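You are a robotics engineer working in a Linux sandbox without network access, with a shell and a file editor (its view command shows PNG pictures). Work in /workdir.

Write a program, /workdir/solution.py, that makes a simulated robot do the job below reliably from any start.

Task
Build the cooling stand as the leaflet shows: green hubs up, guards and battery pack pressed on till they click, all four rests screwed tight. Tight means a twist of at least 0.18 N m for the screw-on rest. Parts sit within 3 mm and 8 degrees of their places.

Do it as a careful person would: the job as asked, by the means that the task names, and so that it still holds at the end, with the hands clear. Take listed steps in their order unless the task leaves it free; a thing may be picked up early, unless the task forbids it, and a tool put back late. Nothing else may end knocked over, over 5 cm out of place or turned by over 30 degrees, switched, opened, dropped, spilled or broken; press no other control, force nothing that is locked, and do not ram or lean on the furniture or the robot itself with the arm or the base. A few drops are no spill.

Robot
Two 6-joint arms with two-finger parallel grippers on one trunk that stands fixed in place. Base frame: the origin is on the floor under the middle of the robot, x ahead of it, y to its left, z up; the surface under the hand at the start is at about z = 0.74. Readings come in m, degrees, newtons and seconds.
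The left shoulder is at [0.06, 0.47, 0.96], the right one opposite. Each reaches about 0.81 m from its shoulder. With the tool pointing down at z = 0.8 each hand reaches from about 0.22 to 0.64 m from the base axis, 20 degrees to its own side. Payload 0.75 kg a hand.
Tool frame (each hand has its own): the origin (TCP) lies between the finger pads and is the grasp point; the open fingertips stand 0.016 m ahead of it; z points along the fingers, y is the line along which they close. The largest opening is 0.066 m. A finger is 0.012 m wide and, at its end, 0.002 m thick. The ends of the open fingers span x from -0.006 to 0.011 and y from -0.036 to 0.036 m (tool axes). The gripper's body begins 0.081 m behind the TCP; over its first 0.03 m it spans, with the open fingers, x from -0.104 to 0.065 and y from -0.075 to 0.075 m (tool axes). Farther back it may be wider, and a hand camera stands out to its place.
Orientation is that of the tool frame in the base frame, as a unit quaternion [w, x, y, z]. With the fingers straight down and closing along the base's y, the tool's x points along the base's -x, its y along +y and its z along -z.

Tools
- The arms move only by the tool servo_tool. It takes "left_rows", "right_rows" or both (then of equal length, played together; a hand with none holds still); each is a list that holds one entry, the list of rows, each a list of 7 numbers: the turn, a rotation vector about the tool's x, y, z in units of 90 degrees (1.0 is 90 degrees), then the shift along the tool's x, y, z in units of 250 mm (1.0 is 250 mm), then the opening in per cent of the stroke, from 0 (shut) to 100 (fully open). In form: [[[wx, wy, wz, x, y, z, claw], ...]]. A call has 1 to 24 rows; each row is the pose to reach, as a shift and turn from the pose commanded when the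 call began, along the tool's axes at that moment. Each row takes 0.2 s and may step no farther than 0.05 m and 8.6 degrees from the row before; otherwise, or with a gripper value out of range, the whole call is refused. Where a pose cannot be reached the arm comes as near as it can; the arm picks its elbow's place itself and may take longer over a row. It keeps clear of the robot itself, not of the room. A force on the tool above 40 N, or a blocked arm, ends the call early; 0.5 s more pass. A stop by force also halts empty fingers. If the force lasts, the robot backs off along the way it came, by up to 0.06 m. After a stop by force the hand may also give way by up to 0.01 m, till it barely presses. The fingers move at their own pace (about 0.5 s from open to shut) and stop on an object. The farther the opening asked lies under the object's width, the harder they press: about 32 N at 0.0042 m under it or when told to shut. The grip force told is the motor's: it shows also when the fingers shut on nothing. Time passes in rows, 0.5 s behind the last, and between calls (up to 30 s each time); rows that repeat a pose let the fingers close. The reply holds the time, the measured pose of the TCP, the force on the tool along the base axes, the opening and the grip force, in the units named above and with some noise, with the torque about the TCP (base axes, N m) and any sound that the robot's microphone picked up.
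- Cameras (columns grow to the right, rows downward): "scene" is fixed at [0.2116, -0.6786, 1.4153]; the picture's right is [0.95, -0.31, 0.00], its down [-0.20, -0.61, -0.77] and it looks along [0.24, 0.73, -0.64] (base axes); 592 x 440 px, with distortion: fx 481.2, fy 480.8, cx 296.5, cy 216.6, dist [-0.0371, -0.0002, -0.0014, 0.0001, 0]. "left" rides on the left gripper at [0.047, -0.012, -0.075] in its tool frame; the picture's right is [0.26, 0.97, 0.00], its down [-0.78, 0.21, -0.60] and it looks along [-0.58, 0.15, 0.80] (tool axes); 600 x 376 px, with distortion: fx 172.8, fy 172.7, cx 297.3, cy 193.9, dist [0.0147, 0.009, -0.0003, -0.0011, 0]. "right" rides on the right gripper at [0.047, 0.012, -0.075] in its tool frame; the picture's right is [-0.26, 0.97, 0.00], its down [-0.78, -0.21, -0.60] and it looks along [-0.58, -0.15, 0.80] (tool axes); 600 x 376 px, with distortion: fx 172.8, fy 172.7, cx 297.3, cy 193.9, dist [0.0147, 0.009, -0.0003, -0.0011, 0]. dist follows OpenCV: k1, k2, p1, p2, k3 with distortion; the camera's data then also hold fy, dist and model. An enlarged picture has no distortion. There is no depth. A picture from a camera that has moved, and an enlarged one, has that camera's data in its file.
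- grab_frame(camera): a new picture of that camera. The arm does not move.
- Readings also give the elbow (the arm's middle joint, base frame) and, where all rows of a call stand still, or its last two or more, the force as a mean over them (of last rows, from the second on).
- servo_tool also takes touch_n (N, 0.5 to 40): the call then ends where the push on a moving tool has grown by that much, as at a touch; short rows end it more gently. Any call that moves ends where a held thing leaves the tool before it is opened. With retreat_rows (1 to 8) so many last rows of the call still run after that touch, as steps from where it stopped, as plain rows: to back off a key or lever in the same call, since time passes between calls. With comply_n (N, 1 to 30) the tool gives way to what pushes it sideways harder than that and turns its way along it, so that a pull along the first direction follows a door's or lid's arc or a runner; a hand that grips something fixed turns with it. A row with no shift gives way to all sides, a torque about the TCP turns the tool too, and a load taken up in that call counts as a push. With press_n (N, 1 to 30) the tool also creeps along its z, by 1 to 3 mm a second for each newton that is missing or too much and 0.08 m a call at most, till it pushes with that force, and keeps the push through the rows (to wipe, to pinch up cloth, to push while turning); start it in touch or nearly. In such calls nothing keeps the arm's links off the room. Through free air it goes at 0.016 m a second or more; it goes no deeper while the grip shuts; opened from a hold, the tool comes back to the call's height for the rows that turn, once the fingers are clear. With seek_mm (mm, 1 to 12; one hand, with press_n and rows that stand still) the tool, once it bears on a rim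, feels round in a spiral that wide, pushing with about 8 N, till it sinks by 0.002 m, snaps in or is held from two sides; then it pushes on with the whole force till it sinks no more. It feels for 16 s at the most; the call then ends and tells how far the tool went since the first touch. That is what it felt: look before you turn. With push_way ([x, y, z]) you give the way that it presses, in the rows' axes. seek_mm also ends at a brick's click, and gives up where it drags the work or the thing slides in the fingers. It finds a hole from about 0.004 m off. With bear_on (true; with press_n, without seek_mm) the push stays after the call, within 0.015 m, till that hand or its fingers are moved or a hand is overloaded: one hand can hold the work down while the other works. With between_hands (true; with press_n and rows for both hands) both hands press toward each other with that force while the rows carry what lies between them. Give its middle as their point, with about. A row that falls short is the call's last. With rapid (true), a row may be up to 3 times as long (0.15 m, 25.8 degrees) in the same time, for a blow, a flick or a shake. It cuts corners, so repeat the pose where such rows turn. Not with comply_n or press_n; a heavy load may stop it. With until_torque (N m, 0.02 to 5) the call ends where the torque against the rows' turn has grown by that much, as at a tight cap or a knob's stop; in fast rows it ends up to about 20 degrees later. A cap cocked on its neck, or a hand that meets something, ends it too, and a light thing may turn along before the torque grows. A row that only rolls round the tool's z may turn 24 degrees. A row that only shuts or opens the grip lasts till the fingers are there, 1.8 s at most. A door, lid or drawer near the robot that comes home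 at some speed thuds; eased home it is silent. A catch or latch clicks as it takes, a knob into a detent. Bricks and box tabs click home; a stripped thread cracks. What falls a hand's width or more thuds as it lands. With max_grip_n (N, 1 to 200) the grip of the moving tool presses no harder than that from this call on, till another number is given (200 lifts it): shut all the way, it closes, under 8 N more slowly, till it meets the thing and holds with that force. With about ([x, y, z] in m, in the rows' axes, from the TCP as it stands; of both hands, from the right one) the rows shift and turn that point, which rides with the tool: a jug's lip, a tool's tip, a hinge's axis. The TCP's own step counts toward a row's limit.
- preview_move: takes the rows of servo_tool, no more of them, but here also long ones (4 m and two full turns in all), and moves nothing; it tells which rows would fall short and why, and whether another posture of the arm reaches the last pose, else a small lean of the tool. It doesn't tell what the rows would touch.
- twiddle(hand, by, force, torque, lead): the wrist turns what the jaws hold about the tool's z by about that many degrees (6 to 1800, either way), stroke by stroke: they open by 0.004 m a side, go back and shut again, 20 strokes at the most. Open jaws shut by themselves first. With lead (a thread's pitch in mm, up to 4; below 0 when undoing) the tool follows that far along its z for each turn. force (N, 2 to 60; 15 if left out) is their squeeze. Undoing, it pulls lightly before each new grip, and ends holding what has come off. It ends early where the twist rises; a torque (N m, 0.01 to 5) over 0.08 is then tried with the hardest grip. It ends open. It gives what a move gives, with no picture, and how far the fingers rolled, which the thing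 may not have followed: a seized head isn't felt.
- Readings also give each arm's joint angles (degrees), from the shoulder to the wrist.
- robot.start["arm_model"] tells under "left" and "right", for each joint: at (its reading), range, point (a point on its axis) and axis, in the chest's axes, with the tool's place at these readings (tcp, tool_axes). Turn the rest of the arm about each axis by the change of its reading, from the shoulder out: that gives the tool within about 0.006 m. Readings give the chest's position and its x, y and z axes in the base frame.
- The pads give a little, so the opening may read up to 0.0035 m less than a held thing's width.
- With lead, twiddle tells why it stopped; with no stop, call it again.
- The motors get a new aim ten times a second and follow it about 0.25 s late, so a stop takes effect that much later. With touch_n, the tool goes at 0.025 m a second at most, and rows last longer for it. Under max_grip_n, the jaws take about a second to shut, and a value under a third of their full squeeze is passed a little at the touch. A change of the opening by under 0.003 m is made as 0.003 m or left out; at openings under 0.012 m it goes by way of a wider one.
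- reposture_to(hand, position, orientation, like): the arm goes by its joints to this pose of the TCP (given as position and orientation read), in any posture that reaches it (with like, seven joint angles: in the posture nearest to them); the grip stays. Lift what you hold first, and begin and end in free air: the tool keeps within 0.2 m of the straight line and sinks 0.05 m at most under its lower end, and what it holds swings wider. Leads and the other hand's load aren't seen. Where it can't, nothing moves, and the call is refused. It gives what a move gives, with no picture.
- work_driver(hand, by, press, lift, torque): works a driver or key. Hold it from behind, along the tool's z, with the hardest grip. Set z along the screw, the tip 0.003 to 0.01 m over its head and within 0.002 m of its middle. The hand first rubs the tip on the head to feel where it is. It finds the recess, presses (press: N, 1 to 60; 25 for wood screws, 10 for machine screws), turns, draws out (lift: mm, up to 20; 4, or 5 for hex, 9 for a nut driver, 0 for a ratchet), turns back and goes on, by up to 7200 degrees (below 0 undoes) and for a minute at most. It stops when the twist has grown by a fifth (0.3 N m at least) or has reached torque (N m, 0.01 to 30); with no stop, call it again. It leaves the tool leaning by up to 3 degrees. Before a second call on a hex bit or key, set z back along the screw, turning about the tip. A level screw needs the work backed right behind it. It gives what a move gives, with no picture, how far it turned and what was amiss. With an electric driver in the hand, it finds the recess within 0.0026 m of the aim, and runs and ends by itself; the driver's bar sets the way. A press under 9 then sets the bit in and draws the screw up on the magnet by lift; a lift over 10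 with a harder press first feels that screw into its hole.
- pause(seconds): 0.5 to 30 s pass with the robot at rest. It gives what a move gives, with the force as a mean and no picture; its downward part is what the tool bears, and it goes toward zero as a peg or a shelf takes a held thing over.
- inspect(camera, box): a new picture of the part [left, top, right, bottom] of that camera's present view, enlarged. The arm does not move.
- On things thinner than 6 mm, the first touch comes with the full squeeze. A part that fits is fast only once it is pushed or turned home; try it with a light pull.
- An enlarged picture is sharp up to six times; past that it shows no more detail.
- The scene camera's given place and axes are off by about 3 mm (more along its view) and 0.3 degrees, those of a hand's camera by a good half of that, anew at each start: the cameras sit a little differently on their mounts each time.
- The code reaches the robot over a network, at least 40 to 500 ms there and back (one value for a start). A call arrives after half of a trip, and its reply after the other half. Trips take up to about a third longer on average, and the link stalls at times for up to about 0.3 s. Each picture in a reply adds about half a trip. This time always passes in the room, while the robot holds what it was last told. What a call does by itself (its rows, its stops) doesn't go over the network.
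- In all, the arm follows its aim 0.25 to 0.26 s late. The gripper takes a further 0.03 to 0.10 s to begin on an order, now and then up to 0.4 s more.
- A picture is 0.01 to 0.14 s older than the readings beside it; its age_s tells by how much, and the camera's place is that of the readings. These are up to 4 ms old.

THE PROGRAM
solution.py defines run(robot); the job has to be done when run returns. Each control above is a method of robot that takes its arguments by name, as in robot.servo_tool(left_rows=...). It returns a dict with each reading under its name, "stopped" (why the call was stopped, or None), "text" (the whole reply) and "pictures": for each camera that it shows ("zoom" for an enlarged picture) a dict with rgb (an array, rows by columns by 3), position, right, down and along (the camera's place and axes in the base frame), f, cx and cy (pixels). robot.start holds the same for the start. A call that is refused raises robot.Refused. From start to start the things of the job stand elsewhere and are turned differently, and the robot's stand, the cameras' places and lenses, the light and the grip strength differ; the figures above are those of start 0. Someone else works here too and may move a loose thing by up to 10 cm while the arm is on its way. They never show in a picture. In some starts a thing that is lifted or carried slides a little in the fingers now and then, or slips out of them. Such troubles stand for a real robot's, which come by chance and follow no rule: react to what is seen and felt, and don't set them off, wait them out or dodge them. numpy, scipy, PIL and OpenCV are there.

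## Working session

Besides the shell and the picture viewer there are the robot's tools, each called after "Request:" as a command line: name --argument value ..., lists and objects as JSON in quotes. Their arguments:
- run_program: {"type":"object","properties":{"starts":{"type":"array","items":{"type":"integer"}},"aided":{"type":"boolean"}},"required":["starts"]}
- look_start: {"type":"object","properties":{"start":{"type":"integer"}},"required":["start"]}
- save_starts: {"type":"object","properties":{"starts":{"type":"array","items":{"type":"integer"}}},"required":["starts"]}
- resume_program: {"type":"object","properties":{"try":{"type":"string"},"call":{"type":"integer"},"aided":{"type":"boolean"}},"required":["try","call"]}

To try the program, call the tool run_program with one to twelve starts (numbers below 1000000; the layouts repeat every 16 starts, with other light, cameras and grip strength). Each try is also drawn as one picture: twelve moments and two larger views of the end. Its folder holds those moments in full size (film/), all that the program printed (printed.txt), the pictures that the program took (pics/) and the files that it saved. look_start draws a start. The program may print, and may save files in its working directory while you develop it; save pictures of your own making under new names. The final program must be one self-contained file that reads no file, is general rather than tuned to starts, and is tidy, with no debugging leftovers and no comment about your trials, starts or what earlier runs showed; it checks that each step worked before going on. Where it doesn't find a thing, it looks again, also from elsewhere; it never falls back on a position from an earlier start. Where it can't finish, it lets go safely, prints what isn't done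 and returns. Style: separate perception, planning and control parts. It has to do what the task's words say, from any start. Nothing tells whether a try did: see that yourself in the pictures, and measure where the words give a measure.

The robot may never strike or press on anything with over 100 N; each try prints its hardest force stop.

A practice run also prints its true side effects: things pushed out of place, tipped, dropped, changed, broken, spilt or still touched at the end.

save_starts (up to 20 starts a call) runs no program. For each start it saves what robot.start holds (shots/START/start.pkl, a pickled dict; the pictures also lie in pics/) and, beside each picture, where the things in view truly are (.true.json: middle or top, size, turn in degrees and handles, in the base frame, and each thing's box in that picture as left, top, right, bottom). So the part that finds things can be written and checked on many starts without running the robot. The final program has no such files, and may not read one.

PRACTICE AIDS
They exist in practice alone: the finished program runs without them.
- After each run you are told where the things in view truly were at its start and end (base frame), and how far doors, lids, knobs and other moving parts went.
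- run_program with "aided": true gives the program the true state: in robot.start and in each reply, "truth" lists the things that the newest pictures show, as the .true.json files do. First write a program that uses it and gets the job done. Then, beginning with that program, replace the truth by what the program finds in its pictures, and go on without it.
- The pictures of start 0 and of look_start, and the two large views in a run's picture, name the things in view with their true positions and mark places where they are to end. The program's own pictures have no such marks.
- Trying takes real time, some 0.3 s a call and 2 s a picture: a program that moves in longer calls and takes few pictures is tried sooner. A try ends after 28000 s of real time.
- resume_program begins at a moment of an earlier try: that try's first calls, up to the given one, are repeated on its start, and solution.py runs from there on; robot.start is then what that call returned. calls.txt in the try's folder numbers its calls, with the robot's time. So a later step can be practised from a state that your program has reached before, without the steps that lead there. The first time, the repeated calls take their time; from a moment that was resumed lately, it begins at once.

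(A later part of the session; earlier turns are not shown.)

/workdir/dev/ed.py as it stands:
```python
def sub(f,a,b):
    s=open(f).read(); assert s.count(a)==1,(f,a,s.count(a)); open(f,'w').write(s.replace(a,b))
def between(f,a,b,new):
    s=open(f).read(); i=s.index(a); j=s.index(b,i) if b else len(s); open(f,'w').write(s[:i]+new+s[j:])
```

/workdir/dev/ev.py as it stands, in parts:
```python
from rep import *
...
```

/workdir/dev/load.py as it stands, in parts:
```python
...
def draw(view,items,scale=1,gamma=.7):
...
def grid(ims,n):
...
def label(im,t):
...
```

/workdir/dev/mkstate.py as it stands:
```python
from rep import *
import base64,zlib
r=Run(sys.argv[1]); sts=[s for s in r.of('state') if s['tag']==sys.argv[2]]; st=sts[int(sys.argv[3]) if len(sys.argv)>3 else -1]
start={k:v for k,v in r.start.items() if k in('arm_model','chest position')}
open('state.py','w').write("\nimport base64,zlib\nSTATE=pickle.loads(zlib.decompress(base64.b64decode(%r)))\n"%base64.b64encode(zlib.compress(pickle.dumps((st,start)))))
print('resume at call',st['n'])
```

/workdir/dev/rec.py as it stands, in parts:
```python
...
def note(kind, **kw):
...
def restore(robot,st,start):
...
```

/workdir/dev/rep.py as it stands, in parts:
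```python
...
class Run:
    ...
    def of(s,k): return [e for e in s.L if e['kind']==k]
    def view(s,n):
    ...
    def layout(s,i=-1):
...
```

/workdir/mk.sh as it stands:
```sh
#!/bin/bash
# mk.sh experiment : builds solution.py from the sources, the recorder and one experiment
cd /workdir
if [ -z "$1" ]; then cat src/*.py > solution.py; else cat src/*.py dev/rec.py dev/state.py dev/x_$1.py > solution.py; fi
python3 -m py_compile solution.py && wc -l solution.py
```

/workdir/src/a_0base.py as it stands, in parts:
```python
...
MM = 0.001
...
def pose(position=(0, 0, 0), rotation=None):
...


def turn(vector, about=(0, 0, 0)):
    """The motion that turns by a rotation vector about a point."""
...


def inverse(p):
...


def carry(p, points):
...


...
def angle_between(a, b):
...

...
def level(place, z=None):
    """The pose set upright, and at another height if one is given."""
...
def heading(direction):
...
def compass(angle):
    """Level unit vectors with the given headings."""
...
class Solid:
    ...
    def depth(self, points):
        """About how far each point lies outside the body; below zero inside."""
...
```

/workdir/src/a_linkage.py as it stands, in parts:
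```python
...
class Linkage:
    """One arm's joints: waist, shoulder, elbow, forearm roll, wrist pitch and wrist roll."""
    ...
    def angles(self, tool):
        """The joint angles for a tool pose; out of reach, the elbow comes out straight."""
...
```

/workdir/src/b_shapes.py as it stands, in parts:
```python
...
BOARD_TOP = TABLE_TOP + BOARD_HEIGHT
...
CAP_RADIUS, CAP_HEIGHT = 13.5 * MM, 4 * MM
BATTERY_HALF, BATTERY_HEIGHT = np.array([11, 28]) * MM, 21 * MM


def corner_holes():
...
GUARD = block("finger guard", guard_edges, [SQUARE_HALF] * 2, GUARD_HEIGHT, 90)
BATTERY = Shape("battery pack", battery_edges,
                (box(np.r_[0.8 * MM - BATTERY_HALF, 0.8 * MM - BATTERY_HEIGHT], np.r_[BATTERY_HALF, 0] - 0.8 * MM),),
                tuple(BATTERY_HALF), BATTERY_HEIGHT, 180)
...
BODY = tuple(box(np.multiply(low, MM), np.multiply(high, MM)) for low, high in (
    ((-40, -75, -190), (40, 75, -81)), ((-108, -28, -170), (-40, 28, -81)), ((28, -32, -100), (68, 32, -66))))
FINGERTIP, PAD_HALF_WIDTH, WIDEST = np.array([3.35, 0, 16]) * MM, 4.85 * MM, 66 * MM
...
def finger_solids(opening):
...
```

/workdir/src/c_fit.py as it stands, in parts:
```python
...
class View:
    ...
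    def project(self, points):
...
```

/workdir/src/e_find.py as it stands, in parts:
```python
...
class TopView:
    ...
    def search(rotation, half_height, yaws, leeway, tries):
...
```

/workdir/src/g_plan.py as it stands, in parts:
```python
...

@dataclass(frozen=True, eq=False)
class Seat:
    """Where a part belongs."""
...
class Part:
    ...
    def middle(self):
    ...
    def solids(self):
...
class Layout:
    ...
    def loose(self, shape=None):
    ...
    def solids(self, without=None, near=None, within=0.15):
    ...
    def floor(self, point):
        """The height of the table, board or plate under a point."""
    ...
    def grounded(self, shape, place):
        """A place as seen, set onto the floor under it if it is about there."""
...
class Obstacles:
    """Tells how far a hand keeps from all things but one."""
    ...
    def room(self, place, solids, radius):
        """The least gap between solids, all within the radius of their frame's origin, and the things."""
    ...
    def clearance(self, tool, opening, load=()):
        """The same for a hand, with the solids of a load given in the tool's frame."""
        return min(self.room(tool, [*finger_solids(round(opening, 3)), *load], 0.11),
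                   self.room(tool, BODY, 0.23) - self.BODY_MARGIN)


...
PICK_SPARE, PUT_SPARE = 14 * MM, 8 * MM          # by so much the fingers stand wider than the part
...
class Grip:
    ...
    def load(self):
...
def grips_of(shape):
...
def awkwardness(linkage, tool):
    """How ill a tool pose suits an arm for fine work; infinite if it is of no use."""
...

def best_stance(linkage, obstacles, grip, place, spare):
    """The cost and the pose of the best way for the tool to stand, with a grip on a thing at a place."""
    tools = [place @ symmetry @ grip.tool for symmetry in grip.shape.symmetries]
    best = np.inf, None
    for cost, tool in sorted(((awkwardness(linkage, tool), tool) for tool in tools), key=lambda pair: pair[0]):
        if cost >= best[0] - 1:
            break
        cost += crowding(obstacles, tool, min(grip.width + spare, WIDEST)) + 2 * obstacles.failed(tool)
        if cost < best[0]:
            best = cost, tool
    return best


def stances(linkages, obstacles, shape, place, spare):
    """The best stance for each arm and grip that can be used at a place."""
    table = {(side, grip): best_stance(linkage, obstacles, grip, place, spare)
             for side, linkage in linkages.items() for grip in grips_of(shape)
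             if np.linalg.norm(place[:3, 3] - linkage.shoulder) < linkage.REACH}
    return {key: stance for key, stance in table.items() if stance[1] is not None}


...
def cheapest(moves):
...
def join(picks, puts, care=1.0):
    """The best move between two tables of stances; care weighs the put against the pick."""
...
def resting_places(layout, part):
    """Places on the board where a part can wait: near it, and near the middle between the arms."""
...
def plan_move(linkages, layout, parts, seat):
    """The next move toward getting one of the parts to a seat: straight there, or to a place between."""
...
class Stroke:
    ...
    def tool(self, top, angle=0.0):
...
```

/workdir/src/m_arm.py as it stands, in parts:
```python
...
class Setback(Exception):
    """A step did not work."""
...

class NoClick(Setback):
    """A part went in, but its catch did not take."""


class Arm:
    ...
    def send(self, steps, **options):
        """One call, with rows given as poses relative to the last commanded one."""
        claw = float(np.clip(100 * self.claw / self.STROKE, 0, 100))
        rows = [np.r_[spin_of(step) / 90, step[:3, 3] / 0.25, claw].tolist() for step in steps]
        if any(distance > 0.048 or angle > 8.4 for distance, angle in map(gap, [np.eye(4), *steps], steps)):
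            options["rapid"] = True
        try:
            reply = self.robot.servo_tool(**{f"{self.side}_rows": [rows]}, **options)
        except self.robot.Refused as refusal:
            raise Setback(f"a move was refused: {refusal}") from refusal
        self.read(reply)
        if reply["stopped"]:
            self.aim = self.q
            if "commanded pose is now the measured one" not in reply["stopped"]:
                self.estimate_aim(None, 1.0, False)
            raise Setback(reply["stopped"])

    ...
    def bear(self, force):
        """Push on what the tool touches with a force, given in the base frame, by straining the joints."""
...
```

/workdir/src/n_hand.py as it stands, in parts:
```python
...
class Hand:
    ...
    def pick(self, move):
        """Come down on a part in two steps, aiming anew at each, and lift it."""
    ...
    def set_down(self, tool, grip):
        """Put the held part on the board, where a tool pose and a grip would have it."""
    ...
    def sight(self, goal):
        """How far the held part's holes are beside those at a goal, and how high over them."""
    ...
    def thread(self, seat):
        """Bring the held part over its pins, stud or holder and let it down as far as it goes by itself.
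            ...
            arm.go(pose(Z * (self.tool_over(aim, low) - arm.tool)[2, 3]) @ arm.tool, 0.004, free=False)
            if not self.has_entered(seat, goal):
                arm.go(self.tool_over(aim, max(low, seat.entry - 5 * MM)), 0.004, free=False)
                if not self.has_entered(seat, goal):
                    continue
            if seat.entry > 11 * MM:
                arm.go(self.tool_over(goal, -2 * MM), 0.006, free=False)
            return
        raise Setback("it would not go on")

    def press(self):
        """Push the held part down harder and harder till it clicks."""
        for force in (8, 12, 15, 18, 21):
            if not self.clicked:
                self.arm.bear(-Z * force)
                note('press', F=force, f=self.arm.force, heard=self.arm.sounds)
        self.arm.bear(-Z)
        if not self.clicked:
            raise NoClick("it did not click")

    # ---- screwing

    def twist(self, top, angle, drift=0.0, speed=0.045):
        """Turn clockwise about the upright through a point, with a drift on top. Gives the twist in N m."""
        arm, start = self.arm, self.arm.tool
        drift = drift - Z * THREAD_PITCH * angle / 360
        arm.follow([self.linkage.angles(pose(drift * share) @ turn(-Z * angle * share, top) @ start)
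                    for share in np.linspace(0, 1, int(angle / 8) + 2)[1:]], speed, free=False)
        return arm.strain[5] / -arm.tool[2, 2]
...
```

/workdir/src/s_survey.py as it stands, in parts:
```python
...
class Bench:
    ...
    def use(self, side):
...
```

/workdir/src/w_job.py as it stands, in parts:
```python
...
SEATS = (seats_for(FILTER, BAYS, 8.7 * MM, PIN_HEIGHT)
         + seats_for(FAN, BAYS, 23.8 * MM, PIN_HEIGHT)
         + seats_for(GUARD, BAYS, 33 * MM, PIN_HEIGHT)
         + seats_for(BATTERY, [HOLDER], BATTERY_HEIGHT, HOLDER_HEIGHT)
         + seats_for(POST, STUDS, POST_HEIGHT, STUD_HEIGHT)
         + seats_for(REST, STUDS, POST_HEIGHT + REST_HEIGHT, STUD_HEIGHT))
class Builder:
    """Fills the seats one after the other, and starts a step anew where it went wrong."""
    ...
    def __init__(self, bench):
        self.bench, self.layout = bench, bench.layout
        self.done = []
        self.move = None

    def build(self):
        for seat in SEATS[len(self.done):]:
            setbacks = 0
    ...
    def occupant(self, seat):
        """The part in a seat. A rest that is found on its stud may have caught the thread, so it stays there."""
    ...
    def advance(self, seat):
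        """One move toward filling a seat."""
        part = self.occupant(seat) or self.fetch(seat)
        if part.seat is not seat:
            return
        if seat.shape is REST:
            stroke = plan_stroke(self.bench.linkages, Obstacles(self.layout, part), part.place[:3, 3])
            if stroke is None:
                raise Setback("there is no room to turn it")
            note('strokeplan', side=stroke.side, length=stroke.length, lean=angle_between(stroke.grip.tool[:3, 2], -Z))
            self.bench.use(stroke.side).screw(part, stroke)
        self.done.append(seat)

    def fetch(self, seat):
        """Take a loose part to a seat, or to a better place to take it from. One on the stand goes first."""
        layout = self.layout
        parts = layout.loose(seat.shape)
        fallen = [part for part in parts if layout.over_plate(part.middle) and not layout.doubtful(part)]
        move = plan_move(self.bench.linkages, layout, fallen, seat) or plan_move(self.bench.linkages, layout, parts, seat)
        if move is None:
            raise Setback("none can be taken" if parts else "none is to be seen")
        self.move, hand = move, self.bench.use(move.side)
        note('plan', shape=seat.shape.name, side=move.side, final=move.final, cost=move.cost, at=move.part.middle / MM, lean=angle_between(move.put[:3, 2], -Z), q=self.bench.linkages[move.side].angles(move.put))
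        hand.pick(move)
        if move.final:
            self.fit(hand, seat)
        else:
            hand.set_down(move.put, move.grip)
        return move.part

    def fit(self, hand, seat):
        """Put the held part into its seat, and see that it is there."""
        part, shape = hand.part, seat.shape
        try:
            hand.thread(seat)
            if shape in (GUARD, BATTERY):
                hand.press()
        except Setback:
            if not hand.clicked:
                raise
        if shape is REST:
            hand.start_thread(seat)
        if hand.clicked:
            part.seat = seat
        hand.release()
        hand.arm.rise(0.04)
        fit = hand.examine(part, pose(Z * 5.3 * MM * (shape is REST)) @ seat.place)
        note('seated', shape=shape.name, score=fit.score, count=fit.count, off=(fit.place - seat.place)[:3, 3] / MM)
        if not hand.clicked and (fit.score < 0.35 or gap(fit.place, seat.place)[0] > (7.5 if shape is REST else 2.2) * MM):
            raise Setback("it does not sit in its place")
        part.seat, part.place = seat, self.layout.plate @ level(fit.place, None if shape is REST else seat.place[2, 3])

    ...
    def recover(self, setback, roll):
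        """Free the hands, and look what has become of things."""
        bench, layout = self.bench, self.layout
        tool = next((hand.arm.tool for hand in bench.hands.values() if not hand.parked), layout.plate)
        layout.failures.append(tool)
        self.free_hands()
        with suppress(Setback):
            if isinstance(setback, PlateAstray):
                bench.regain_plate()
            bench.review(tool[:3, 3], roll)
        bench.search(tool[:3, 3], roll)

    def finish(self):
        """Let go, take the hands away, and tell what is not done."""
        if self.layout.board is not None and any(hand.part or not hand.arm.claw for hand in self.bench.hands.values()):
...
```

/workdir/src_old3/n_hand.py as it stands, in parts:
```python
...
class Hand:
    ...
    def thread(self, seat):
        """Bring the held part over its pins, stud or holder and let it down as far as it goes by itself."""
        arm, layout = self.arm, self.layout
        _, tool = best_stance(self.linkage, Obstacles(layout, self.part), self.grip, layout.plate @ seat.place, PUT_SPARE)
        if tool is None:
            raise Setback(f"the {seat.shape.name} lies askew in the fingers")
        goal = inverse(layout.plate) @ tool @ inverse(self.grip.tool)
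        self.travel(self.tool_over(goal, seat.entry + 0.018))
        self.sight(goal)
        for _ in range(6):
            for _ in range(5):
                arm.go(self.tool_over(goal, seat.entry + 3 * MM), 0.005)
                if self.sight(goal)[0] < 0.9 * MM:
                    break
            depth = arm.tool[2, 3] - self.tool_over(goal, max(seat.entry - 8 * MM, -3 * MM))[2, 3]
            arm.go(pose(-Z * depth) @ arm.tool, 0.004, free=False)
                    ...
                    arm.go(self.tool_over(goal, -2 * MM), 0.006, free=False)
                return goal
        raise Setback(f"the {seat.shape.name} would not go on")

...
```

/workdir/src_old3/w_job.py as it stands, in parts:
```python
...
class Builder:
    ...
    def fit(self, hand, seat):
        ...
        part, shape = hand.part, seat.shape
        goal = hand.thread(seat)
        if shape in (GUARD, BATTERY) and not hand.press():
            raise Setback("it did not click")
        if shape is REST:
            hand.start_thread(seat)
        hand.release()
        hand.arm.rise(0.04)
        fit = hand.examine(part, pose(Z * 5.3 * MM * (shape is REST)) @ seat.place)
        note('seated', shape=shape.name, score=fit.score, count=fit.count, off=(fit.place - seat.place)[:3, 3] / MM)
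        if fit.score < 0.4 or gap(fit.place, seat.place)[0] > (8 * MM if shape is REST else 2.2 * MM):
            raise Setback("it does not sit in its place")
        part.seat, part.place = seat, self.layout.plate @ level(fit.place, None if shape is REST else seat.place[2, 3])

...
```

View /workdir/shots/15/pics/000_scene.png

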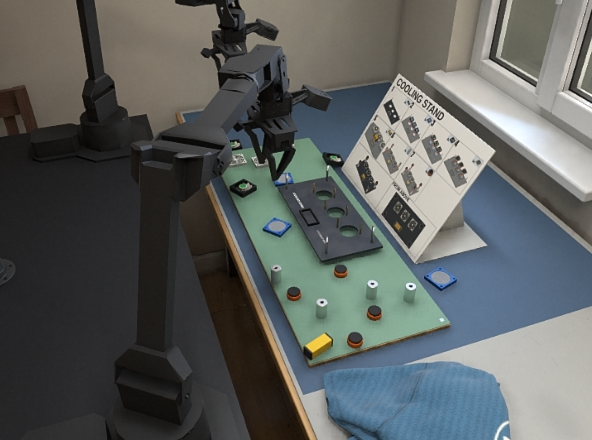

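```bash
cd /workdir/dev && cat > cover.py <<'E'
from rep import *
import time,collections
rng=np.random.default_rng(int(sys.argv[1])); cnt=collections.Counter()
def mincost(LK,L,p): return min((c for c,_ in stances(LK,Obstacles(L,p),p.shape,p.place,PICK_SPARE).values()),default=np.inf)
for run in sys.argv[2:]:
    r=Run(run); L=r.layout(0); LK={s:Linkage(r.start,s) for s in('right','left')}; out=[]
    for p in L.parts: p.place=L.grounded(p.shape,p.place)
    for seat in SEATS:
        ps=L.loose(seat.shape)
        if not ps: out.append('missing '+seat.shape.name); continue
        cs=[mincost(LK,L,p) for p in ps]; p=ps[int(np.argmin(cs))]
        if min(cs)>6: out.append('BASE %s %s c%.0f'%(seat.shape.name[-5:],(p.middle[:2]*1000).round(),min(cs)))
        old=p.place; k=0
        for _ in range(60):
            p.place=pose(compass(rng.uniform(0,360))*rng.uniform(.05,.09))@turn(Z*rng.uniform(-30,30),carry(old,p.shape.middle))@old
            w=carry(p.place,p.shape.wire)
            if any(L.floor(x)!=L.floor(carry(old,p.shape.middle)) for x in w[::15]) or min(s.depth(w).min() for s in L.solids(p)+L.fixtures[1:])<8*MM or p.middle[0]<.32: continue
            c=mincost(LK,L,p); k+=1; cnt['all']+=1; cnt['hard']+=c>8; cnt['none']+=c==np.inf
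            if c==np.inf:
                keep=L.parts; L.parts=[q for q in keep if q.seat or q is p]; c2=mincost(LK,L,p); L.parts=keep
                out.append('%s %s alone%.0f'%(seat.shape.name[-5:],(p.middle[:2]*1000).round(),c2))
            if k==3: break
        p.place=L.plate@seat.place; p.seat=seat
    print(run,' | '.join(out),flush=True)
print(cnt)
E
(python3 cover.py 1 020_start0 020_start2 020_start3 027_start1 027_start4 027_start5 027_start6 027_start7 > /tmp/c1 &  python3 cover.py 2 027_start8 027_start9 027_start10 027_start11 027_start12 027_start13 027_start15 > /tmp/c2; wait); cat /tmp/c1 /tmp/c2
```

```text
020_start0  rest [ 717. -153.] aloneinf |  rest [ 720. -172.] aloneinf
020_start2 guard [776. 398.] aloneinf
020_start3 guard [758. 378.] aloneinf
027_start1 
027_start4  rest [ 716. -126.] aloneinf
027_start5  rest [ 734. -231.] aloneinf |  rest [ 732. -207.] aloneinf
027_start6 
027_start7 fan [744. 408.] aloneinf | fan [720. 455.] aloneinf |  rest [ 725. -171.] aloneinf |  rest [ 725. -171.] aloneinf
Counter({'all': 417, 'hard': np.int64(11), 'none': np.int64(11)})
027_start8 guard [789. 441.] aloneinf |  post [ 580. -370.] aloneinf
027_start9 guard [757. 373.] aloneinf | guard [769. 385.] aloneinf | BASE  post [ 650. -222.] c9
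027_start10 
027_start11 
027_start12 
027_start13 
027_start15 BASE ilter [ 677. -222.] cinf | ilter [ 760. -235.] aloneinf | ilter [ 739. -216.] aloneinf
Counter({'all': 373, 'hard': np.int64(10), 'none': np.int64(6)})
```

```bash
cd /workdir && PYTHONPATH=dev python3 - <<'E'
from ed import *
sub('src/g_plan.py','''        return min(self.room(tool, [*finger_solids(round(opening, 3)), *load], 0.11),
                   self.room(tool, BODY, 0.23) - self.BODY_MARGIN)''','''        body = self.room(tool, BODY, 0.23) - self.BODY_MARGIN
        return min(self.room(tool, [*finger_solids(round(opening, 3)), *load], 0.11), max(body, body / 2))''')
sub('src/m_arm.py','''class NoClick(Setback):
    """A part went in, but its catch did not take."""''','''class Overturned(Setback):
    """The battery pack, which looks alike from all sides, does not lie on its bottom."""''')
sub('src/n_hand.py','raise NoClick(','raise Setback(')
sub('src/b_shapes.py','''BATTERY_HALF, BATTERY_HEIGHT = np.array([11, 28]) * MM, 21 * MM
''','''BATTERY_HALF, BATTERY_HEIGHT = np.array([11, 28]) * MM, 21 * MM
BATTERY_SLIM = 20.45 * MM   # the fingers read less than this across its height, and more across its width
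''')
sub('src/w_job.py','''        hand.pick(move)
''','''        hand.pick(move)
        if seat.shape is BATTERY and hand.arm.opening < BATTERY_SLIM:
            raise Overturned("it lies on its side")
''')
sub('src/w_job.py','''        bench.search(tool[:3, 3], roll)
''','''        bench.search(tool[:3, 3], roll)
        for part in layout.loose(BATTERY) if isinstance(setback, Overturned) else ():
            part.place = part.place @ turn(Y * 90 * ROLL, BATTERY.middle)
''')
E
cat > dev/x_roll.py <<'E'
ROLL=%d
def experiment(robot):
    b=restore(robot,*STATE); B=Builder(b); B.done=SEATS[:STATE[0].get('done',0)]; B.SETBACKS=3
    keep=SEATS[10:]; del SEATS[10:]
    try: B.build()
    finally: print('done',len(B.done),'clock',robot.last.get('clock'))
E
cp dev/x_roll.py dev/x_roll.tmpl; sed 's/%d/1/' dev/x_roll.tmpl > dev/x_roll.py
cd dev; python3 - <<'E'
from rep import *
r=Run('027_start10'); print([(i,s['done'],s['n']) for i,s in enumerate(x for x in r.of('state') if x['tag']=='step')])
LK={s:Linkage(r.start,s) for s in('right','left')}
for w in(1,-1):
  L=r.layout(14); p=L.loose(BATTERY)[0]; print(p.middle,heading(p.place[:3,1])); p.place=p.place@turn(Y*90*w,BATTERY.middle)
  for _ in range(3):
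    m=plan_move(LK,L,[p],SEATS[9]); 
    if not m: print(None); break
    print(m.side,m.final,m.cost,m.grip.width,angle_between(m.pick[:3,2],-Z),angle_between(m.put[:3,2],-Z)); p.place=m.put@inverse(m.grip.tool)
    if m.final: break
E
```

```text
[(0, 0, 79), (1, 1, 105), (2, 2, 124), (3, 2, 135), (4, 3, 153), (5, 4, 172), (6, 5, 196), (7, 5, 213), (8, 6, 233), (9, 7, 263), (10, 8, 295), (11, 8, 311), (12, 9, 341), (13, 9, 355), (14, 9, 392), (15, 9, 428), (16, 9, 488), (17, 9, 528), (18, 9, 568), (19, 9, 604), (20, 9, 648)]
[0.37 0.04 0.76] -44.02366393601013
right False 21.419600275236856 0.056 44.99999999999985 45.0
left True 0.6356110189005897 0.022 9.999999999999975 9.999999999998511
[0.37 0.04 0.76] -44.02366393601013
left True 35.988619351083614 0.056 39.99999999999999 49.999999999999055
```

```bash
cd /workdir/dev && python3 mkstate.py 027_start10 step 13 && cd .. && ./mk.sh roll
```

```text
resume at call 355
2138 solution.py
```

Request:
resume_program --try "027_start10" --call 355 --aided true

```text
start 10: the program ran to its end; ended at 624 s after 27 calls; force stops 0; side effects: none; picture: runs/028_start10/film.png
truly, at the start (base frame, m): stand plate middle [0.525, 0.05, 0.784], turned -90.0 degrees; dust filter middle [0.395, 0.204, 0.756], turned -63.0 degrees; quiet case fan middle [0.548, 0.466, 0.756], turned 117.0 degrees; dust filter middle [0.365, 0.081, 0.756], turned -156.0 degrees; quiet case fan middle [0.435, 0.3, 0.759], turned 169.0 degrees; dust filter middle [0.373, -0.093, 0.756], turned -52.0 degrees; quiet case fan middle [0.676, 0.384, 0.747], turned 24.0 degrees; spacer post middle [0.403, -0.21, 0.771], turned 80.0 degrees; spacer post middle [0.339, -0.021, 0.771], turned -55.0 degrees; spacer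 post middle [0.652, -0.228, 0.759], turned 76.0 degrees; spacer post middle [0.52, -0.233, 0.771], turned -107.0 degrees; finger guard middle [0.35, 0.499, 0.744], turned 16.0 degrees; finger guard middle [0.579, 0.303, 0.756], turned -161.0 degrees; finger guard middle [0.575, 0.385, 0.756], turned -90.0 degrees; screw-on rest middle [0.564, -0.165, 0.76], turned -56.0 degrees; screw-on rest middle [0.352, -0.241, 0.76], turned -25.0 degrees
truly, at the end (base frame, m): stand plate middle [0.525, 0.05, 0.784], turned -90.0 degrees; dust filter middle [0.55, 0.05, 0.772], turned 90.0 degrees; quiet case fan middle [0.55, -0.028, 0.784], turned 0.0 degrees; dust filter middle [0.549, 0.128, 0.772], turned -90.0 degrees; quiet case fan middle [0.549, 0.128, 0.784], turned 180.0 degrees; dust filter middle [0.55, -0.027, 0.772], turned 0.0 degrees; quiet case fan middle [0.55, 0.05, 0.784], turned 0.0 degrees; spacer post middle [0.403, -0.21, 0.771], turned 80.0 degrees; spacer post middle [0.339, -0.021, 0.771], turned -54.0 degrees; spacer post middle [0.652, -0.228, 0.759], turned 76.0 degrees; spacer post middle [0.52, -0.233, 0.771], turned -107.0 degrees; finger guard middle [0.549, 0.05, 0.797], turned -180.0 degrees; finger guard middle [0.549, -0.028, 0.797], turned 89.0 degrees; finger guard middle [0.549, 0.128, 0.797], turned -90.0 degrees; screw-on rest middle [0.564, -0.165, 0.76], turned -56.0 degrees; screw-on rest middle [0.352, -0.241, 0.76], turned -25.0 degrees
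battery pack: it lies on its side
battery pack: none can be taken
battery pack: none can be taken
done 9 clock None
Traceback (most recent call last):
  File "solution.py", line 2125, in run
  File "solution.py", line 2137, in experiment
  File "solution.py", line 1963, in build
<run_path>.Setback: a battery pack could not be fitted
```

```bash
cd /workdir/dev && python3 ev.py 028_start10 x | cut -c1-200; cat > t1.py <<'E'
from rep import *
r=Run('028_start10'); LK={s:Linkage(r.start,s) for s in('right','left')}
L=r.layout(1); p=L.loose(BATTERY)[0]; print(p.middle,heading(p.place[:3,1]),p.place[:3,2]);  print([(q.shape.name,(q.middle*1000).round().tolist()) for q in L.parts if q is not p and np.linalg.norm(q.middle-p.middle)<.15])
O=Obstacles(L,p)
for side,lk in LK.items():
  for g in grips_of(p.shape):
    for s in p.shape.symmetries:
        T=p.place@s@g.tool; a=awkwardness(lk,T)
        if a<np.inf and g.width>.05:
            op=min(g.width+PICK_SPARE,WIDEST)
            print(side,'lean %.0f'%angle_between(T[:3,2],-Z),'hd %.0f'%heading(T[:3,2]),'awk %.1f el %.0f'%(a,lk.angles(T)[2]),'fing',[round(O.room(pose(Z*h)@T,finger_solids(round(op,3)),.11)/MM,1) for h in(0,.012,.03,.055)],'body',[round(O.room(pose(Z*h)@T,BODY,.23)/MM,1) for h in(0,.012,.03,.055)])
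E
python3 t1.py | sed 's/np.float64//g'
```

```text
1 plan shape=battery pack side=left final=True cost=0.5713 at=[369.4,40.7,762.7] lean=10 q=[-42.4,55.5,51.9,-8.0,66.0,50.0]
8 picked opening=0.0199 err=[-0.8,-1.1,-0.1] pa0.79 pa0.80
10 setback why=it lies on its side pa0.63
21 setback why=none can be taken pa0.67 re0.88 pa0.85 po0.92
24 setback why=none can be taken
[0.4  0.09 0.76] -44.671931089065964 [-0.7  -0.71  0.  ]
[('screw-on rest', [415.0, -20.0, 761.0]), ('spacer post', [339.0, -19.0, 771.0])]
right lean 40 hd 45 awk 4.0 el 71 fing [(3.6), (15.6), (20.0), (20.0)] body [(-0.9), (6.8), (18.4), (20.0)]
right lean 45 hd 45 awk 5.7 el 76 fing [(3.5), (15.5), (20.0), (20.0)] body [(-6.1), (-0.5), (11.1), (20.0)]
right lean 50 hd 45 awk 8.0 el 79 fing [(3.4), (15.4), (20.0), (20.0)] body [(-8.3), (-6.1), (5.4), (20.0)]
right lean 55 hd 45 awk 10.7 el 82 fing [(3.3), (15.3), (20.0), (20.0)] body [(-8.9), (-8.9), (-1.1), (18.3)]
right lean 60 hd 45 awk 13.3 el 85 fing [(3.3), (15.3), (20.0), (20.0)] body [(-8.9), (-8.9), (-7.0), (9.5)]
right lean 60 hd 45 awk 6.9 el 85 fing [(3.3), (15.3), (20.0), (20.0)] body [(-28.4), (-16.4), (-5.0), (-2.1)]
right lean 55 hd 45 awk 5.7 el 83 fing [(3.3), (15.3), (20.0), (20.0)] body [(-16.3), (-5.0), (-4.9), (3.0)]
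right lean 50 hd 45 awk 4.4 el 81 fing [(3.4), (15.4), (20.0), (20.0)] body [(-5.0), (-5.0), (-2.0), (11.8)]
right lean 45 hd 45 awk 3.3 el 77 fing [(3.5), (15.5), (20.0), (20.0)] body [(-5.0), (-3.7), (3.5), (16.3)]
right lean 40 hd 45 awk 2.6 el 73 fing [(3.6), (15.6), (20.0), (20.0)] body [(-5.0), (-0.0), (11.9), (20.0)]
left lean 40 hd 45 awk 4.4 el 67 fing [(3.6), (15.6), (20.0), (20.0)] body [(-0.9), (6.8), (18.4), (20.0)]
left lean 45 hd 45 awk 5.8 el 65 fing [(3.5), (15.5), (20.0), (20.0)] body [(-6.1), (-0.5), (11.1), (20.0)]
left lean 50 hd 45 awk 7.4 el 62 fing [(3.4), (15.4), (20.0), (20.0)] body [(-8.3), (-6.1), (5.4), (20.0)]
left lean 55 hd 45 awk 9.3 el 59 fing [(3.3), (15.3), (20.0), (20.0)] body [(-8.9), (-8.9), (-1.1), (18.3)]
left lean 55 hd 45 awk 4.2 el 58 fing [(3.3), (15.3), (20.0), (20.0)] body [(-16.3), (-5.0), (-4.9), (3.0)]
left lean 50 hd 45 awk 3.5 el 61 fing [(3.4), (15.4), (20.0), (20.0)] body [(-5.0), (-5.0), (-2.0), (11.8)]
left lean 45 hd 45 awk 2.9 el 64 fing [(3.5), (15.5), (20.0), (20.0)] body [(-5.0), (-3.7), (3.5), (16.3)]
left lean 40 hd 45 awk 2.3 el 66 fing [(3.6), (15.6), (20.0), (20.0)] body [(-5.0), (-0.0), (11.9), (20.0)]
```

```bash
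cd /workdir && PYTHONPATH=dev python3 - <<'E'
from ed import *
sub('src/g_plan.py','''@dataclass
class Stroke''','''def plan_tipping(linkages, layout, part):
    """A move that lets the battery pack go so far aslant that it tips onto its next side; or None."""
    obstacles = Obstacles(layout, part)
    picks = stances(linkages, obstacles, part.shape, part.place, PICK_SPARE)
    if WAY: picks = {k: v for k, v in picks.items() if v[1][:3, 2] @ part.place[:3, 0] * WAY > 0}
    moves = []
    for place in resting_places(layout, part):
        aslant = place @ turn(Y * 65, part.shape.middle)
        aslant[2, 3] += BOARD_TOP - carry(aslant, part.shape.wire)[:, 2].min()
        moves.append(join(picks, stances(linkages, obstacles, part.shape, aslant, PUT_SPARE)))
    best = cheapest(moves)
    return replace(best, part=part, final=False) if best.cost < np.inf else None


@dataclass
class Stroke''')
sub('src/w_job.py','''        for part in layout.loose(BATTERY) if isinstance(setback, Overturned) else ():
            part.place = part.place @ turn(Y * 90 * ROLL, BATTERY.middle)
''','''        self.overturned |= isinstance(setback, Overturned)
''')
sub('src/w_job.py','''        self.move = None

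''','''        self.move = None
        self.overturned = False         # the battery pack has to be tipped onto another side

''')
sub('src/w_job.py','''        part = self.occupant(seat) or self.fetch(seat)
''','''        if self.overturned and self.layout.loose(BATTERY):
            self.tip_over(self.layout.loose(BATTERY)[0])
        part = self.occupant(seat) or self.fetch(seat)
''')
sub('src/w_job.py','''    def fetch(self, seat):''','''    def tip_over(self, part):
        self.move = move = plan_tipping(self.bench.linkages, self.layout, part)
        if move:
            note('plan', shape='battery pack', side=move.side, final=move.final, cost=move.cost, at=move.part.middle / MM, lean=angle_between(move.put[:3, 2], -Z), q=self.bench.linkages[move.side].angles(move.put))
            hand = self.bench.use(move.side)
            hand.pick(move)
            hand.set_down(move.put, move.grip)
            part.place = self.layout.grounded(BATTERY, pose(part.middle, level(part.place @ turn(-Y * 65))[:3, :3]) @ pose(-BATTERY.middle))
        self.overturned = False

    def fetch(self, seat):''')
E
cd dev; cat > t1.py <<'E'
from rep import *
r=Run('028_start10'); LK={s:Linkage(r.start,s) for s in('right','left')}
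L=r.layout(1); p=L.loose(BATTERY)[0]; p.place=p.place@turn(-Y*90,BATTERY.middle)
import time
for WAY in (0,1,-1):
    t=time.time(); m=plan_tipping(LK,L,p); g=m.put@inverse(m.grip.tool)
    print(m.side,m.cost,m.grip.width,angle_between(m.pick[:3,2],-Z),angle_between(m.put[:3,2],-Z),m.put[:3,3],g[2,:3],time.time()-t)
E
python3 t1.py
```

```text
Traceback (most recent call last):
  File "/workdir/dev/t1.py", line 6, in <module>
    t=time.time(); m=plan_tipping(LK,L,p); g=m.put@inverse(m.grip.tool)
                     ~~~~~~~~~~~~^^^^^^^^
  File "/workdir/dev/../src/g_plan.py", line 288, in plan_tipping
    if WAY: picks = {k: v for k, v in picks.items() if v[1][:3, 2] @ part.place[:3, 0] * WAY > 0}
       ^^^
NameError: name 'WAY' is not defined
```

```bash
cd /workdir && PYTHONPATH=dev python3 - <<'E'
from ed import *
sub('src/w_job.py','''            part.place = self.layout.grounded(BATTERY, pose(part.middle, level(part.place @ turn(-Y * 65))[:3, :3]) @ pose(-BATTERY.middle))
''','''            part.place = pose((*part.middle[:2], BOARD_TOP + BATTERY_HEIGHT), level(part.place)[:3, :3])
''')
sub('dev/t1.py','    t=time.time();','    import load; load.WAY=WAY; t=time.time();')
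E
cd dev; python3 t1.py; sed -i 's/ROLL=/WAY=/' x_roll.tmpl;  sed 's/%d/1/' x_roll.tmpl > x_roll.py; cd ..; ./mk.sh roll
```

```text
right 6.564390271154541 0.056 29.99999999999993 35.0 [ 0.36 -0.07  0.77] [-0.91  0.    0.42] 0.7352402210235596
left 7.107983622523744 0.056 25.000000000000018 39.99999999999999 [ 0.36 -0.07  0.77] [-0.91  0.    0.42] 0.7009749412536621
right 6.564390271154541 0.056 29.99999999999993 35.0 [ 0.36 -0.07  0.77] [-0.91  0.    0.42] 0.6896882057189941
2164 solution.py
```

Request:
resume_program --try "027_start10" --call 355 --aided true

```text
start 10: the program ran to its end; ended at 681 s after 58 calls; force stops 0; side effects: none; picture: runs/029_start10/film.png
truly, at the start (base frame, m): stand plate middle [0.525, 0.05, 0.784], turned -90.0 degrees; dust filter middle [0.395, 0.204, 0.756], turned -63.0 degrees; quiet case fan middle [0.548, 0.466, 0.756], turned 117.0 degrees; dust filter middle [0.365, 0.081, 0.756], turned -156.0 degrees; quiet case fan middle [0.435, 0.3, 0.759], turned 169.0 degrees; dust filter middle [0.373, -0.093, 0.756], turned -52.0 degrees; quiet case fan middle [0.676, 0.384, 0.747], turned 24.0 degrees; spacer post middle [0.403, -0.21, 0.771], turned 80.0 degrees; spacer post middle [0.339, -0.021, 0.771], turned -55.0 degrees; spacer post middle [0.652, -0.228, 0.759], turned 76.0 degrees; spacer post middle [0.52, -0.233, 0.771], turned -107.0 degrees; finger guard middle [0.35, 0.499, 0.744], turned 16.0 degrees; finger guard middle [0.579, 0.303, 0.756], turned -161.0 degrees; finger guard middle [0.575, 0.385, 0.756], turned -90.0 degrees; screw-on rest middle [0.564, -0.165, 0.76], turned -56.0 degrees; screw-on rest middle [0.352, -0.241, 0.76], turned -25.0 degrees
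truly, at the end (base frame, m): stand plate middle [0.525, 0.05, 0.784], turned -90.0 degrees; dust filter middle [0.55, 0.05, 0.772], turned 90.0 degrees; quiet case fan middle [0.55, -0.028, 0.784], turned 0.0 degrees; dust filter middle [0.549, 0.128, 0.772], turned -90.0 degrees; quiet case fan middle [0.549, 0.128, 0.784], turned 180.0 degrees; dust filter middle [0.55, -0.027, 0.772], turned 0.0 degrees; quiet case fan middle [0.55, 0.05, 0.784], turned 0.0 degrees; spacer post middle [0.403, -0.21, 0.771], turned 80.0 degrees; spacer post middle [0.339, -0.021, 0.771], turned -54.0 degrees; spacer post middle [0.652, -0.228, 0.759], turned 76.0 degrees; spacer post middle [0.52, -0.233, 0.771], turned -107.0 degrees; finger guard middle [0.549, 0.05, 0.797], turned -180.0 degrees; finger guard middle [0.549, -0.028, 0.797], turned 89.0 degrees; finger guard middle [0.549, 0.128, 0.797], turned -90.0 degrees; screw-on rest middle [0.564, -0.165, 0.76], turned -56.0 degrees; screw-on rest middle [0.352, -0.241, 0.76], turned -25.0 degrees
battery pack: it lies on its side
done 10 clock None
```

```bash
cd /workdir/dev && python3 ev.py 029_start10 miss | cut -c1-200; sed 's/%d/-1/' x_roll.tmpl > x_roll.py; cd ..; ./mk.sh roll
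```

```text
1 plan shape=battery pack side=left final=True cost=0.5713 at=[369.4,40.7,762.7] lean=10 q=[-42.4,55.5,51.9,-8.0,66.0,50.0]
7 picked opening=0.02 err=[-0.2,0.0,-0.3] pa0.82 pa0.79
9 setback why=it lies on its side pa0.62
20 plan shape=battery pack side=left final=False cost=6.58 at=[398.1,91.2,763.9] lean=35 q=[-53.7,51.2,71.6,-37.8,33.6,-116.1] pa0.64 re0.90 pa0.84 po0.90
26 picked opening=0.0549 err=[0.9,1.4,0.5] pa0.89 pa0.93
34 plan shape=battery pack side=left final=True cost=4.945 at=[369.7,-80.8,762.5] lean=20 q=[-49.9,50.6,63.3,18.9,54.5,-59.8] pa0.94 pa0.95
42 picked opening=0.0549 err=[-0.8,0.3,-0.3] pa0.96 pa0.91
52 probe below=6.008 miss=0.8578 pa0.90 pa0.96 pl0.80 pa0.97 pl0.68 pa0.97 pl0.69 pa0.97 pl0.66
53 press F=8 f=[6.6,-8.5,19.3]
54 press F=12 f=[2.1,-2.8,24.1] heard=snap
58 seated shape=battery pack score=0.9106 count=71 off=[0.2,0.2,-0.8] pl0.84 pa0.91
2164 solution.py
```

Request:
resume_program --try "027_start10" --call 355 --aided true

```text
start 10: the program ran to its end; ended at 767 s after 118 calls; force stops 2, the hardest at 42 N; side effects: none; picture: runs/030_start10/film.png
truly, at the start (base frame, m): stand plate middle [0.525, 0.05, 0.784], turned -90.0 degrees; dust filter middle [0.395, 0.204, 0.756], turned -63.0 degrees; quiet case fan middle [0.548, 0.466, 0.756], turned 117.0 degrees; dust filter middle [0.365, 0.081, 0.756], turned -156.0 degrees; quiet case fan middle [0.435, 0.3, 0.759], turned 169.0 degrees; dust filter middle [0.373, -0.093, 0.756], turned -52.0 degrees; quiet case fan middle [0.676, 0.384, 0.747], turned 24.0 degrees; spacer post middle [0.403, -0.21, 0.771], turned 80.0 degrees; spacer post middle [0.339, -0.021, 0.771], turned -55.0 degrees; spacer post middle [0.652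, -0.228, 0.759], turned 76.0 degrees; spacer post middle [0.52, -0.233, 0.771], turned -107.0 degrees; finger guard middle [0.35, 0.499, 0.744], turned 16.0 degrees; finger guard middle [0.579, 0.303, 0.756], turned -161.0 degrees; finger guard middle [0.575, 0.385, 0.756], turned -90.0 degrees; screw-on rest middle [0.564, -0.165, 0.76], turned -56.0 degrees; screw-on rest middle [0.352, -0.241, 0.76], turned -25.0 degrees
truly, at the end (base frame, m): stand plate middle [0.525, 0.05, 0.784], turned -90.0 degrees; dust filter middle [0.55, 0.05, 0.772], turned 90.0 degrees; quiet case fan middle [0.55, -0.028, 0.784], turned 0.0 degrees; dust filter middle [0.549, 0.128, 0.772], turned -90.0 degrees; quiet case fan middle [0.549, 0.128, 0.784], turned 180.0 degrees; dust filter middle [0.55, -0.027, 0.772], turned 0.0 degrees; quiet case fan middle [0.55, 0.05, 0.784], turned 0.0 degrees; spacer post middle [0.403, -0.21, 0.771], turned 80.0 degrees; spacer post middle [0.339, -0.021, 0.771], turned -55.0 degrees; spacer post middle [0.652, -0.228, 0.759], turned 76.0 degrees; spacer post middle [0.52, -0.233, 0.771], turned -107.0 degrees; finger guard middle [0.549, 0.05, 0.797], turned -180.0 degrees; finger guard middle [0.549, -0.028, 0.797], turned 89.0 degrees; finger guard middle [0.549, 0.128, 0.797], turned -90.0 degrees; screw-on rest middle [0.564, -0.165, 0.76], turned -56.0 degrees; screw-on rest middle [0.352, -0.241, 0.76], turned -25.0 degrees
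battery pack: it lies on its side
battery pack: stopped in row 2 (left hand): the force on the tool passed its limit at 42 N (the readings are from after the stop); the commanded pose is now the measured one
battery pack: stopped in row 2 (left hand): the force on the tool passed its limit at 41 N (the readings are from after the stop); the commanded pose is now the measured one
done 9 clock None
Traceback (most recent call last):
  File "solution.py", line 2151, in run
  File "solution.py", line 2163, in experiment
  File "solution.py", line 1978, in build
<run_path>.Setback: a battery pack could not be fitted
```

```bash
cd /workdir/dev && python3 ev.py 030_start10 miss | cut -c1-150; cat > t2.py <<'E'
from rep import *
ims=[]
for run in('029_start10','030_start10'):
    r=Run(run); ns=[e['n'] for e in r.of('fit') if e['shape']==BATTERY.name and e['fn']=='search_shape']
    print(ns)
    for n in [ns[1]]+ns[3:8]:
        e=[x for x in r.of('fit') if x['n']==n and x['shape']==BATTERY.name][0]; v=r.view(n); c=v.project(carry(e['place'],BATTERY.middle)).astype(int)
        im=draw(v,[],1,.55); im=cv2.copyMakeBorder(im,130,130,130,130,0)[c[1]:c[1]+260,c[0]:c[0]+260]; ims.append(label(im.copy(),f'{run[:3]} {n}'))
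cv2.imwrite('../pics/m.png',grid(ims,6))
E
python3 t2.py
```

```text
1 plan shape=battery pack side=left final=True cost=0.5713 at=[369.4,40.7,762.7] lean=10 q=[-42.4,55.5,51.9,-8.0,66.0,50.0]
7 picked opening=0.0199 err=[0.7,1.1,0.7] pa0.79 pa0.79
9 setback why=it lies on its side pa0.48
20 plan shape=battery pack side=right final=False cost=7.013 at=[396.0,93.4,764.4] lean=40 q=[66.9,54.4,67.5,-37.5,78.3,-53.5] pa0.49 re0.89 pa0.85 po
27 picked opening=0.0549 err=[1.1,1.2,0.2] pa0.91 pa0.83
36 plan shape=battery pack side=left final=True cost=4.645 at=[370.7,-80.9,762.5] lean=20 q=[-49.9,50.6,63.3,18.9,54.5,-59.8] pa0.92 pa0.92
42 picked opening=0.0549 err=[0.3,-0.2,-1.1] pa0.96 pa0.92
52 probe below=5.841 miss=0.6823 pa0.86 pa0.93 pl0.80 pa0.95 pl0.68 pa0.96 pl0.71 pa0.96 pl0.64
53 press F=8 f=[8.3,-10.8,18.9]
54 press F=12 f=[5.0,-4.4,25.6]
55 press F=15 f=[5.9,-6.2,30.4]
56 press F=18 f=[2.0,-0.6,33.7]
57   !! servo_tool stopped in row 2 (left hand): the force on the tool passed its limit at 42 N (the readings are from after the stop); the commanded 
57 setback why=stopped in row 2 (left hand): the force on the tool passed its limit at 42 N (the readings are from after the stop); the commanded pose
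66 plan shape=battery pack side=left final=True cost=0.8118 at=[401.2,88.6,761.7] lean=10 q=[-42.4,55.4,51.9,-8.0,66.0,50.0] pa0.96 pa0.98
75 picked opening=0.0209 err=[-0.9,1.8,-0.1] pa0.88 pa0.93
89 probe below=0.5464 miss=0.9035 pa0.83 pa0.83 pl0.86 pa0.83 pl0.89 pa0.83 pl0.90 pa0.83 pl0.89 pa0.83 pl0.89 pa0.83 pl0.88
91 probe below=0.5685 miss=0.8957 pa0.83 pl0.90
103 probe below=6.576 miss=0.5719 pa0.83 pl0.82 pa0.83 pl0.89 pa0.83 pl0.89 pa0.83 pl0.81 pa0.83 pl0.88 pa0.83 pl0.87
104 press F=8 f=[0.4,-1.1,16.3]
105 press F=12 f=[8.1,-6.9,25.7]
106 press F=15 f=[3.9,-3.1,31.7]
107 press F=18 f=[-10.8,10.2,33.0]
108   !! servo_tool stopped in row 2 (left hand): the force on the tool passed its limit at 41 N (the readings are from after the stop); the commanded
108 setback why=stopped in row 2 (left hand): the force on the tool passed its limit at 41 N (the readings are from after the stop); the commanded pos
[3, 5, 19, 22, 24, 37, 39]
[3, 5, 19, 23, 25, 38, 40, 66, 69, 71, 118]
```

View /workdir/pics/m.png

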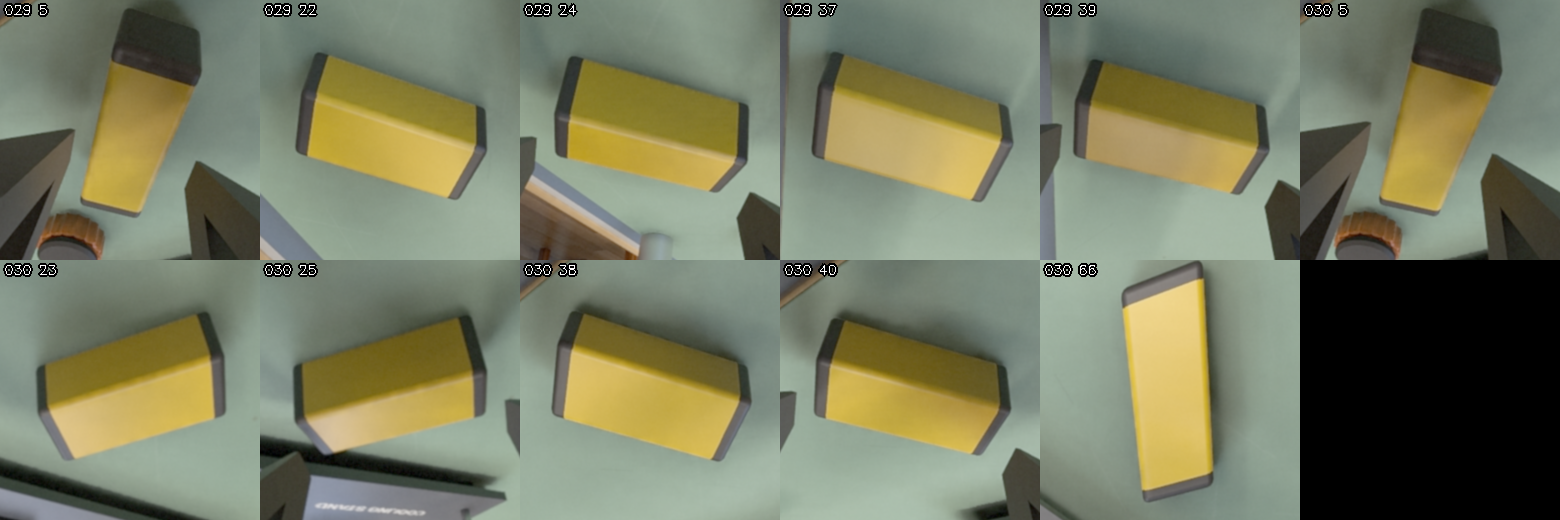

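```bash
cd /workdir && PYTHONPATH=dev python3 - <<'E'
from ed import *
g='src/g_plan.py'
sub(g,'''def best_stance(linkage, obstacles, grip, place, spare):
    """The cost and the pose of the best way for the tool to stand, with a grip on a thing at a place."""
    tools = [place @ symmetry @ grip.tool for symmetry in grip.shape.symmetries]
''','''def best_stance(linkage, obstacles, grip, place, spare, way=-Z):
    """The cost and the pose of the best stance with a grip on a thing at a place, pointing about that way."""
    tools = [place @ symmetry @ grip.tool for symmetry in grip.shape.symmetries]
    tools = [tool for tool in tools if tool[:3, 2] @ way > 0]
''')
sub(g,'def stances(linkages, obstacles, shape, place, spare):','def stances(linkages, obstacles, shape, place, spare, way=-Z):')
sub(g,'best_stance(linkage, obstacles, grip, place, spare)\n','best_stance(linkage, obstacles, grip, place, spare, way)\n')
sub(g,'''def plan_tipping(linkages, layout, part):
    """A move that lets the battery pack go so far aslant that it tips onto its next side; or None."""''','''def plan_tipping(linkages, layout, part, way):
    """A move that lets the battery pack go so far aslant that it tips onto its next side; or None.

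    Its top is to go the given way, or either way if that is down.
    """''')
sub(g,'''PICK_SPARE)
    if WAY: picks = {k: v for k, v in picks.items() if v[1][:3, 2] @ part.place[:3, 0] * WAY > 0}
''','''PICK_SPARE, way)
''')
sub('src/m_arm.py','''class Overturned(Setback):
    """The battery pack, which looks alike from all sides, does not lie on its bottom."""


''','')
h='src/n_hand.py'
between(h,'    def press(self','    # ---- screwing','''    def press(self):
        """Push the held part down harder and harder till it clicks."""
        with suppress(Setback):
            for force in (8, 12, 15, 18, 20):
                if not self.clicked:
                    self.arm.bear(-Z * force)
                    note('press', F=force, f=self.arm.force, heard=self.arm.sounds)
            self.arm.bear(-Z)

''')
sub(h,'''            return
        raise Setback("it would not go on")''','''            return goal
        raise Setback("it would not go on")''')
w='src/w_job.py'
sub(w,'''        self.overturned = False         # the battery pack has to be tipped onto another side
''','''        self.tips_due = self.tips_done = 0          # quarter turns of the battery pack
''')
sub(w,'''        if self.overturned and self.layout.loose(BATTERY):''','''        if self.tips_due and self.layout.loose(BATTERY):''')
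between(w,'    def tip_over','    def fetch','''    def tip_over(self, part):
        """The battery pack looks alike on all four sides but clicks in with only one of them down."""
        self.tips_done, self.tips_due, way = self.tips_due, 0, -Z
        for _ in range(self.tips_done):
            self.move = move = plan_tipping(self.bench.linkages, self.layout, part, way)
            if move is None:
                raise Setback("there is no room to tip it over")
            note('plan', shape='battery pack', side=move.side, final=move.final, cost=move.cost, at=move.part.middle / MM, lean=angle_between(move.put[:3, 2], -Z), q=self.bench.linkages[move.side].angles(move.put))
            hand = self.bench.use(move.side)
            hand.pick(move)
            hand.set_down(move.put, move.grip)
            part.place = pose((*part.middle[:2], BOARD_TOP + BATTERY_HEIGHT), level(part.place)[:3, :3])
            way = (move.put @ inverse(move.pick))[:3, 2] * (1, 1, 0)

''')
sub(w,'''            raise Overturned("it lies on its side")''','''            self.tips_due = 1
            raise Setback("it lies on its side")''')
sub(w,'''        self.overturned |= isinstance(setback, Overturned)
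''','')
sub(w,'''            hand.thread(seat)
            if shape in (GUARD, BATTERY):
                hand.press()
        except Setback:
            if not hand.clicked:
                raise
''','''            goal = hand.thread(seat)
        except Setback:
            if not hand.clicked:
                raise
        if shape in (GUARD, BATTERY):
            hand.press()
            if not hand.clicked:
                if shape is BATTERY and hand.sight(goal)[1] < 2 * MM:
                    self.tips_due = 1 if self.tips_done == 2 else 2
                raise Setback("it did not click")
''')
E
cd dev; python3 mkstate.py 030_start10 step 1; cat > x_roll.py <<'E'
def experiment(robot):
    b=restore(robot,*STATE); B=Builder(b); B.done=SEATS[:STATE[0].get('done',0)]; B.SETBACKS=3
    del SEATS[14:]
    try: B.build()
    finally: print('done',len(B.done),'clock',robot.last.get('clock'))
E
cd ..; ./mk.sh roll; tail -3 runs/030_start10/calls.txt
```

```text
resume at call 66
2169 solution.py
471 765.6 s inspect
472 766.0 s inspect
473 766.5 s inspect
```

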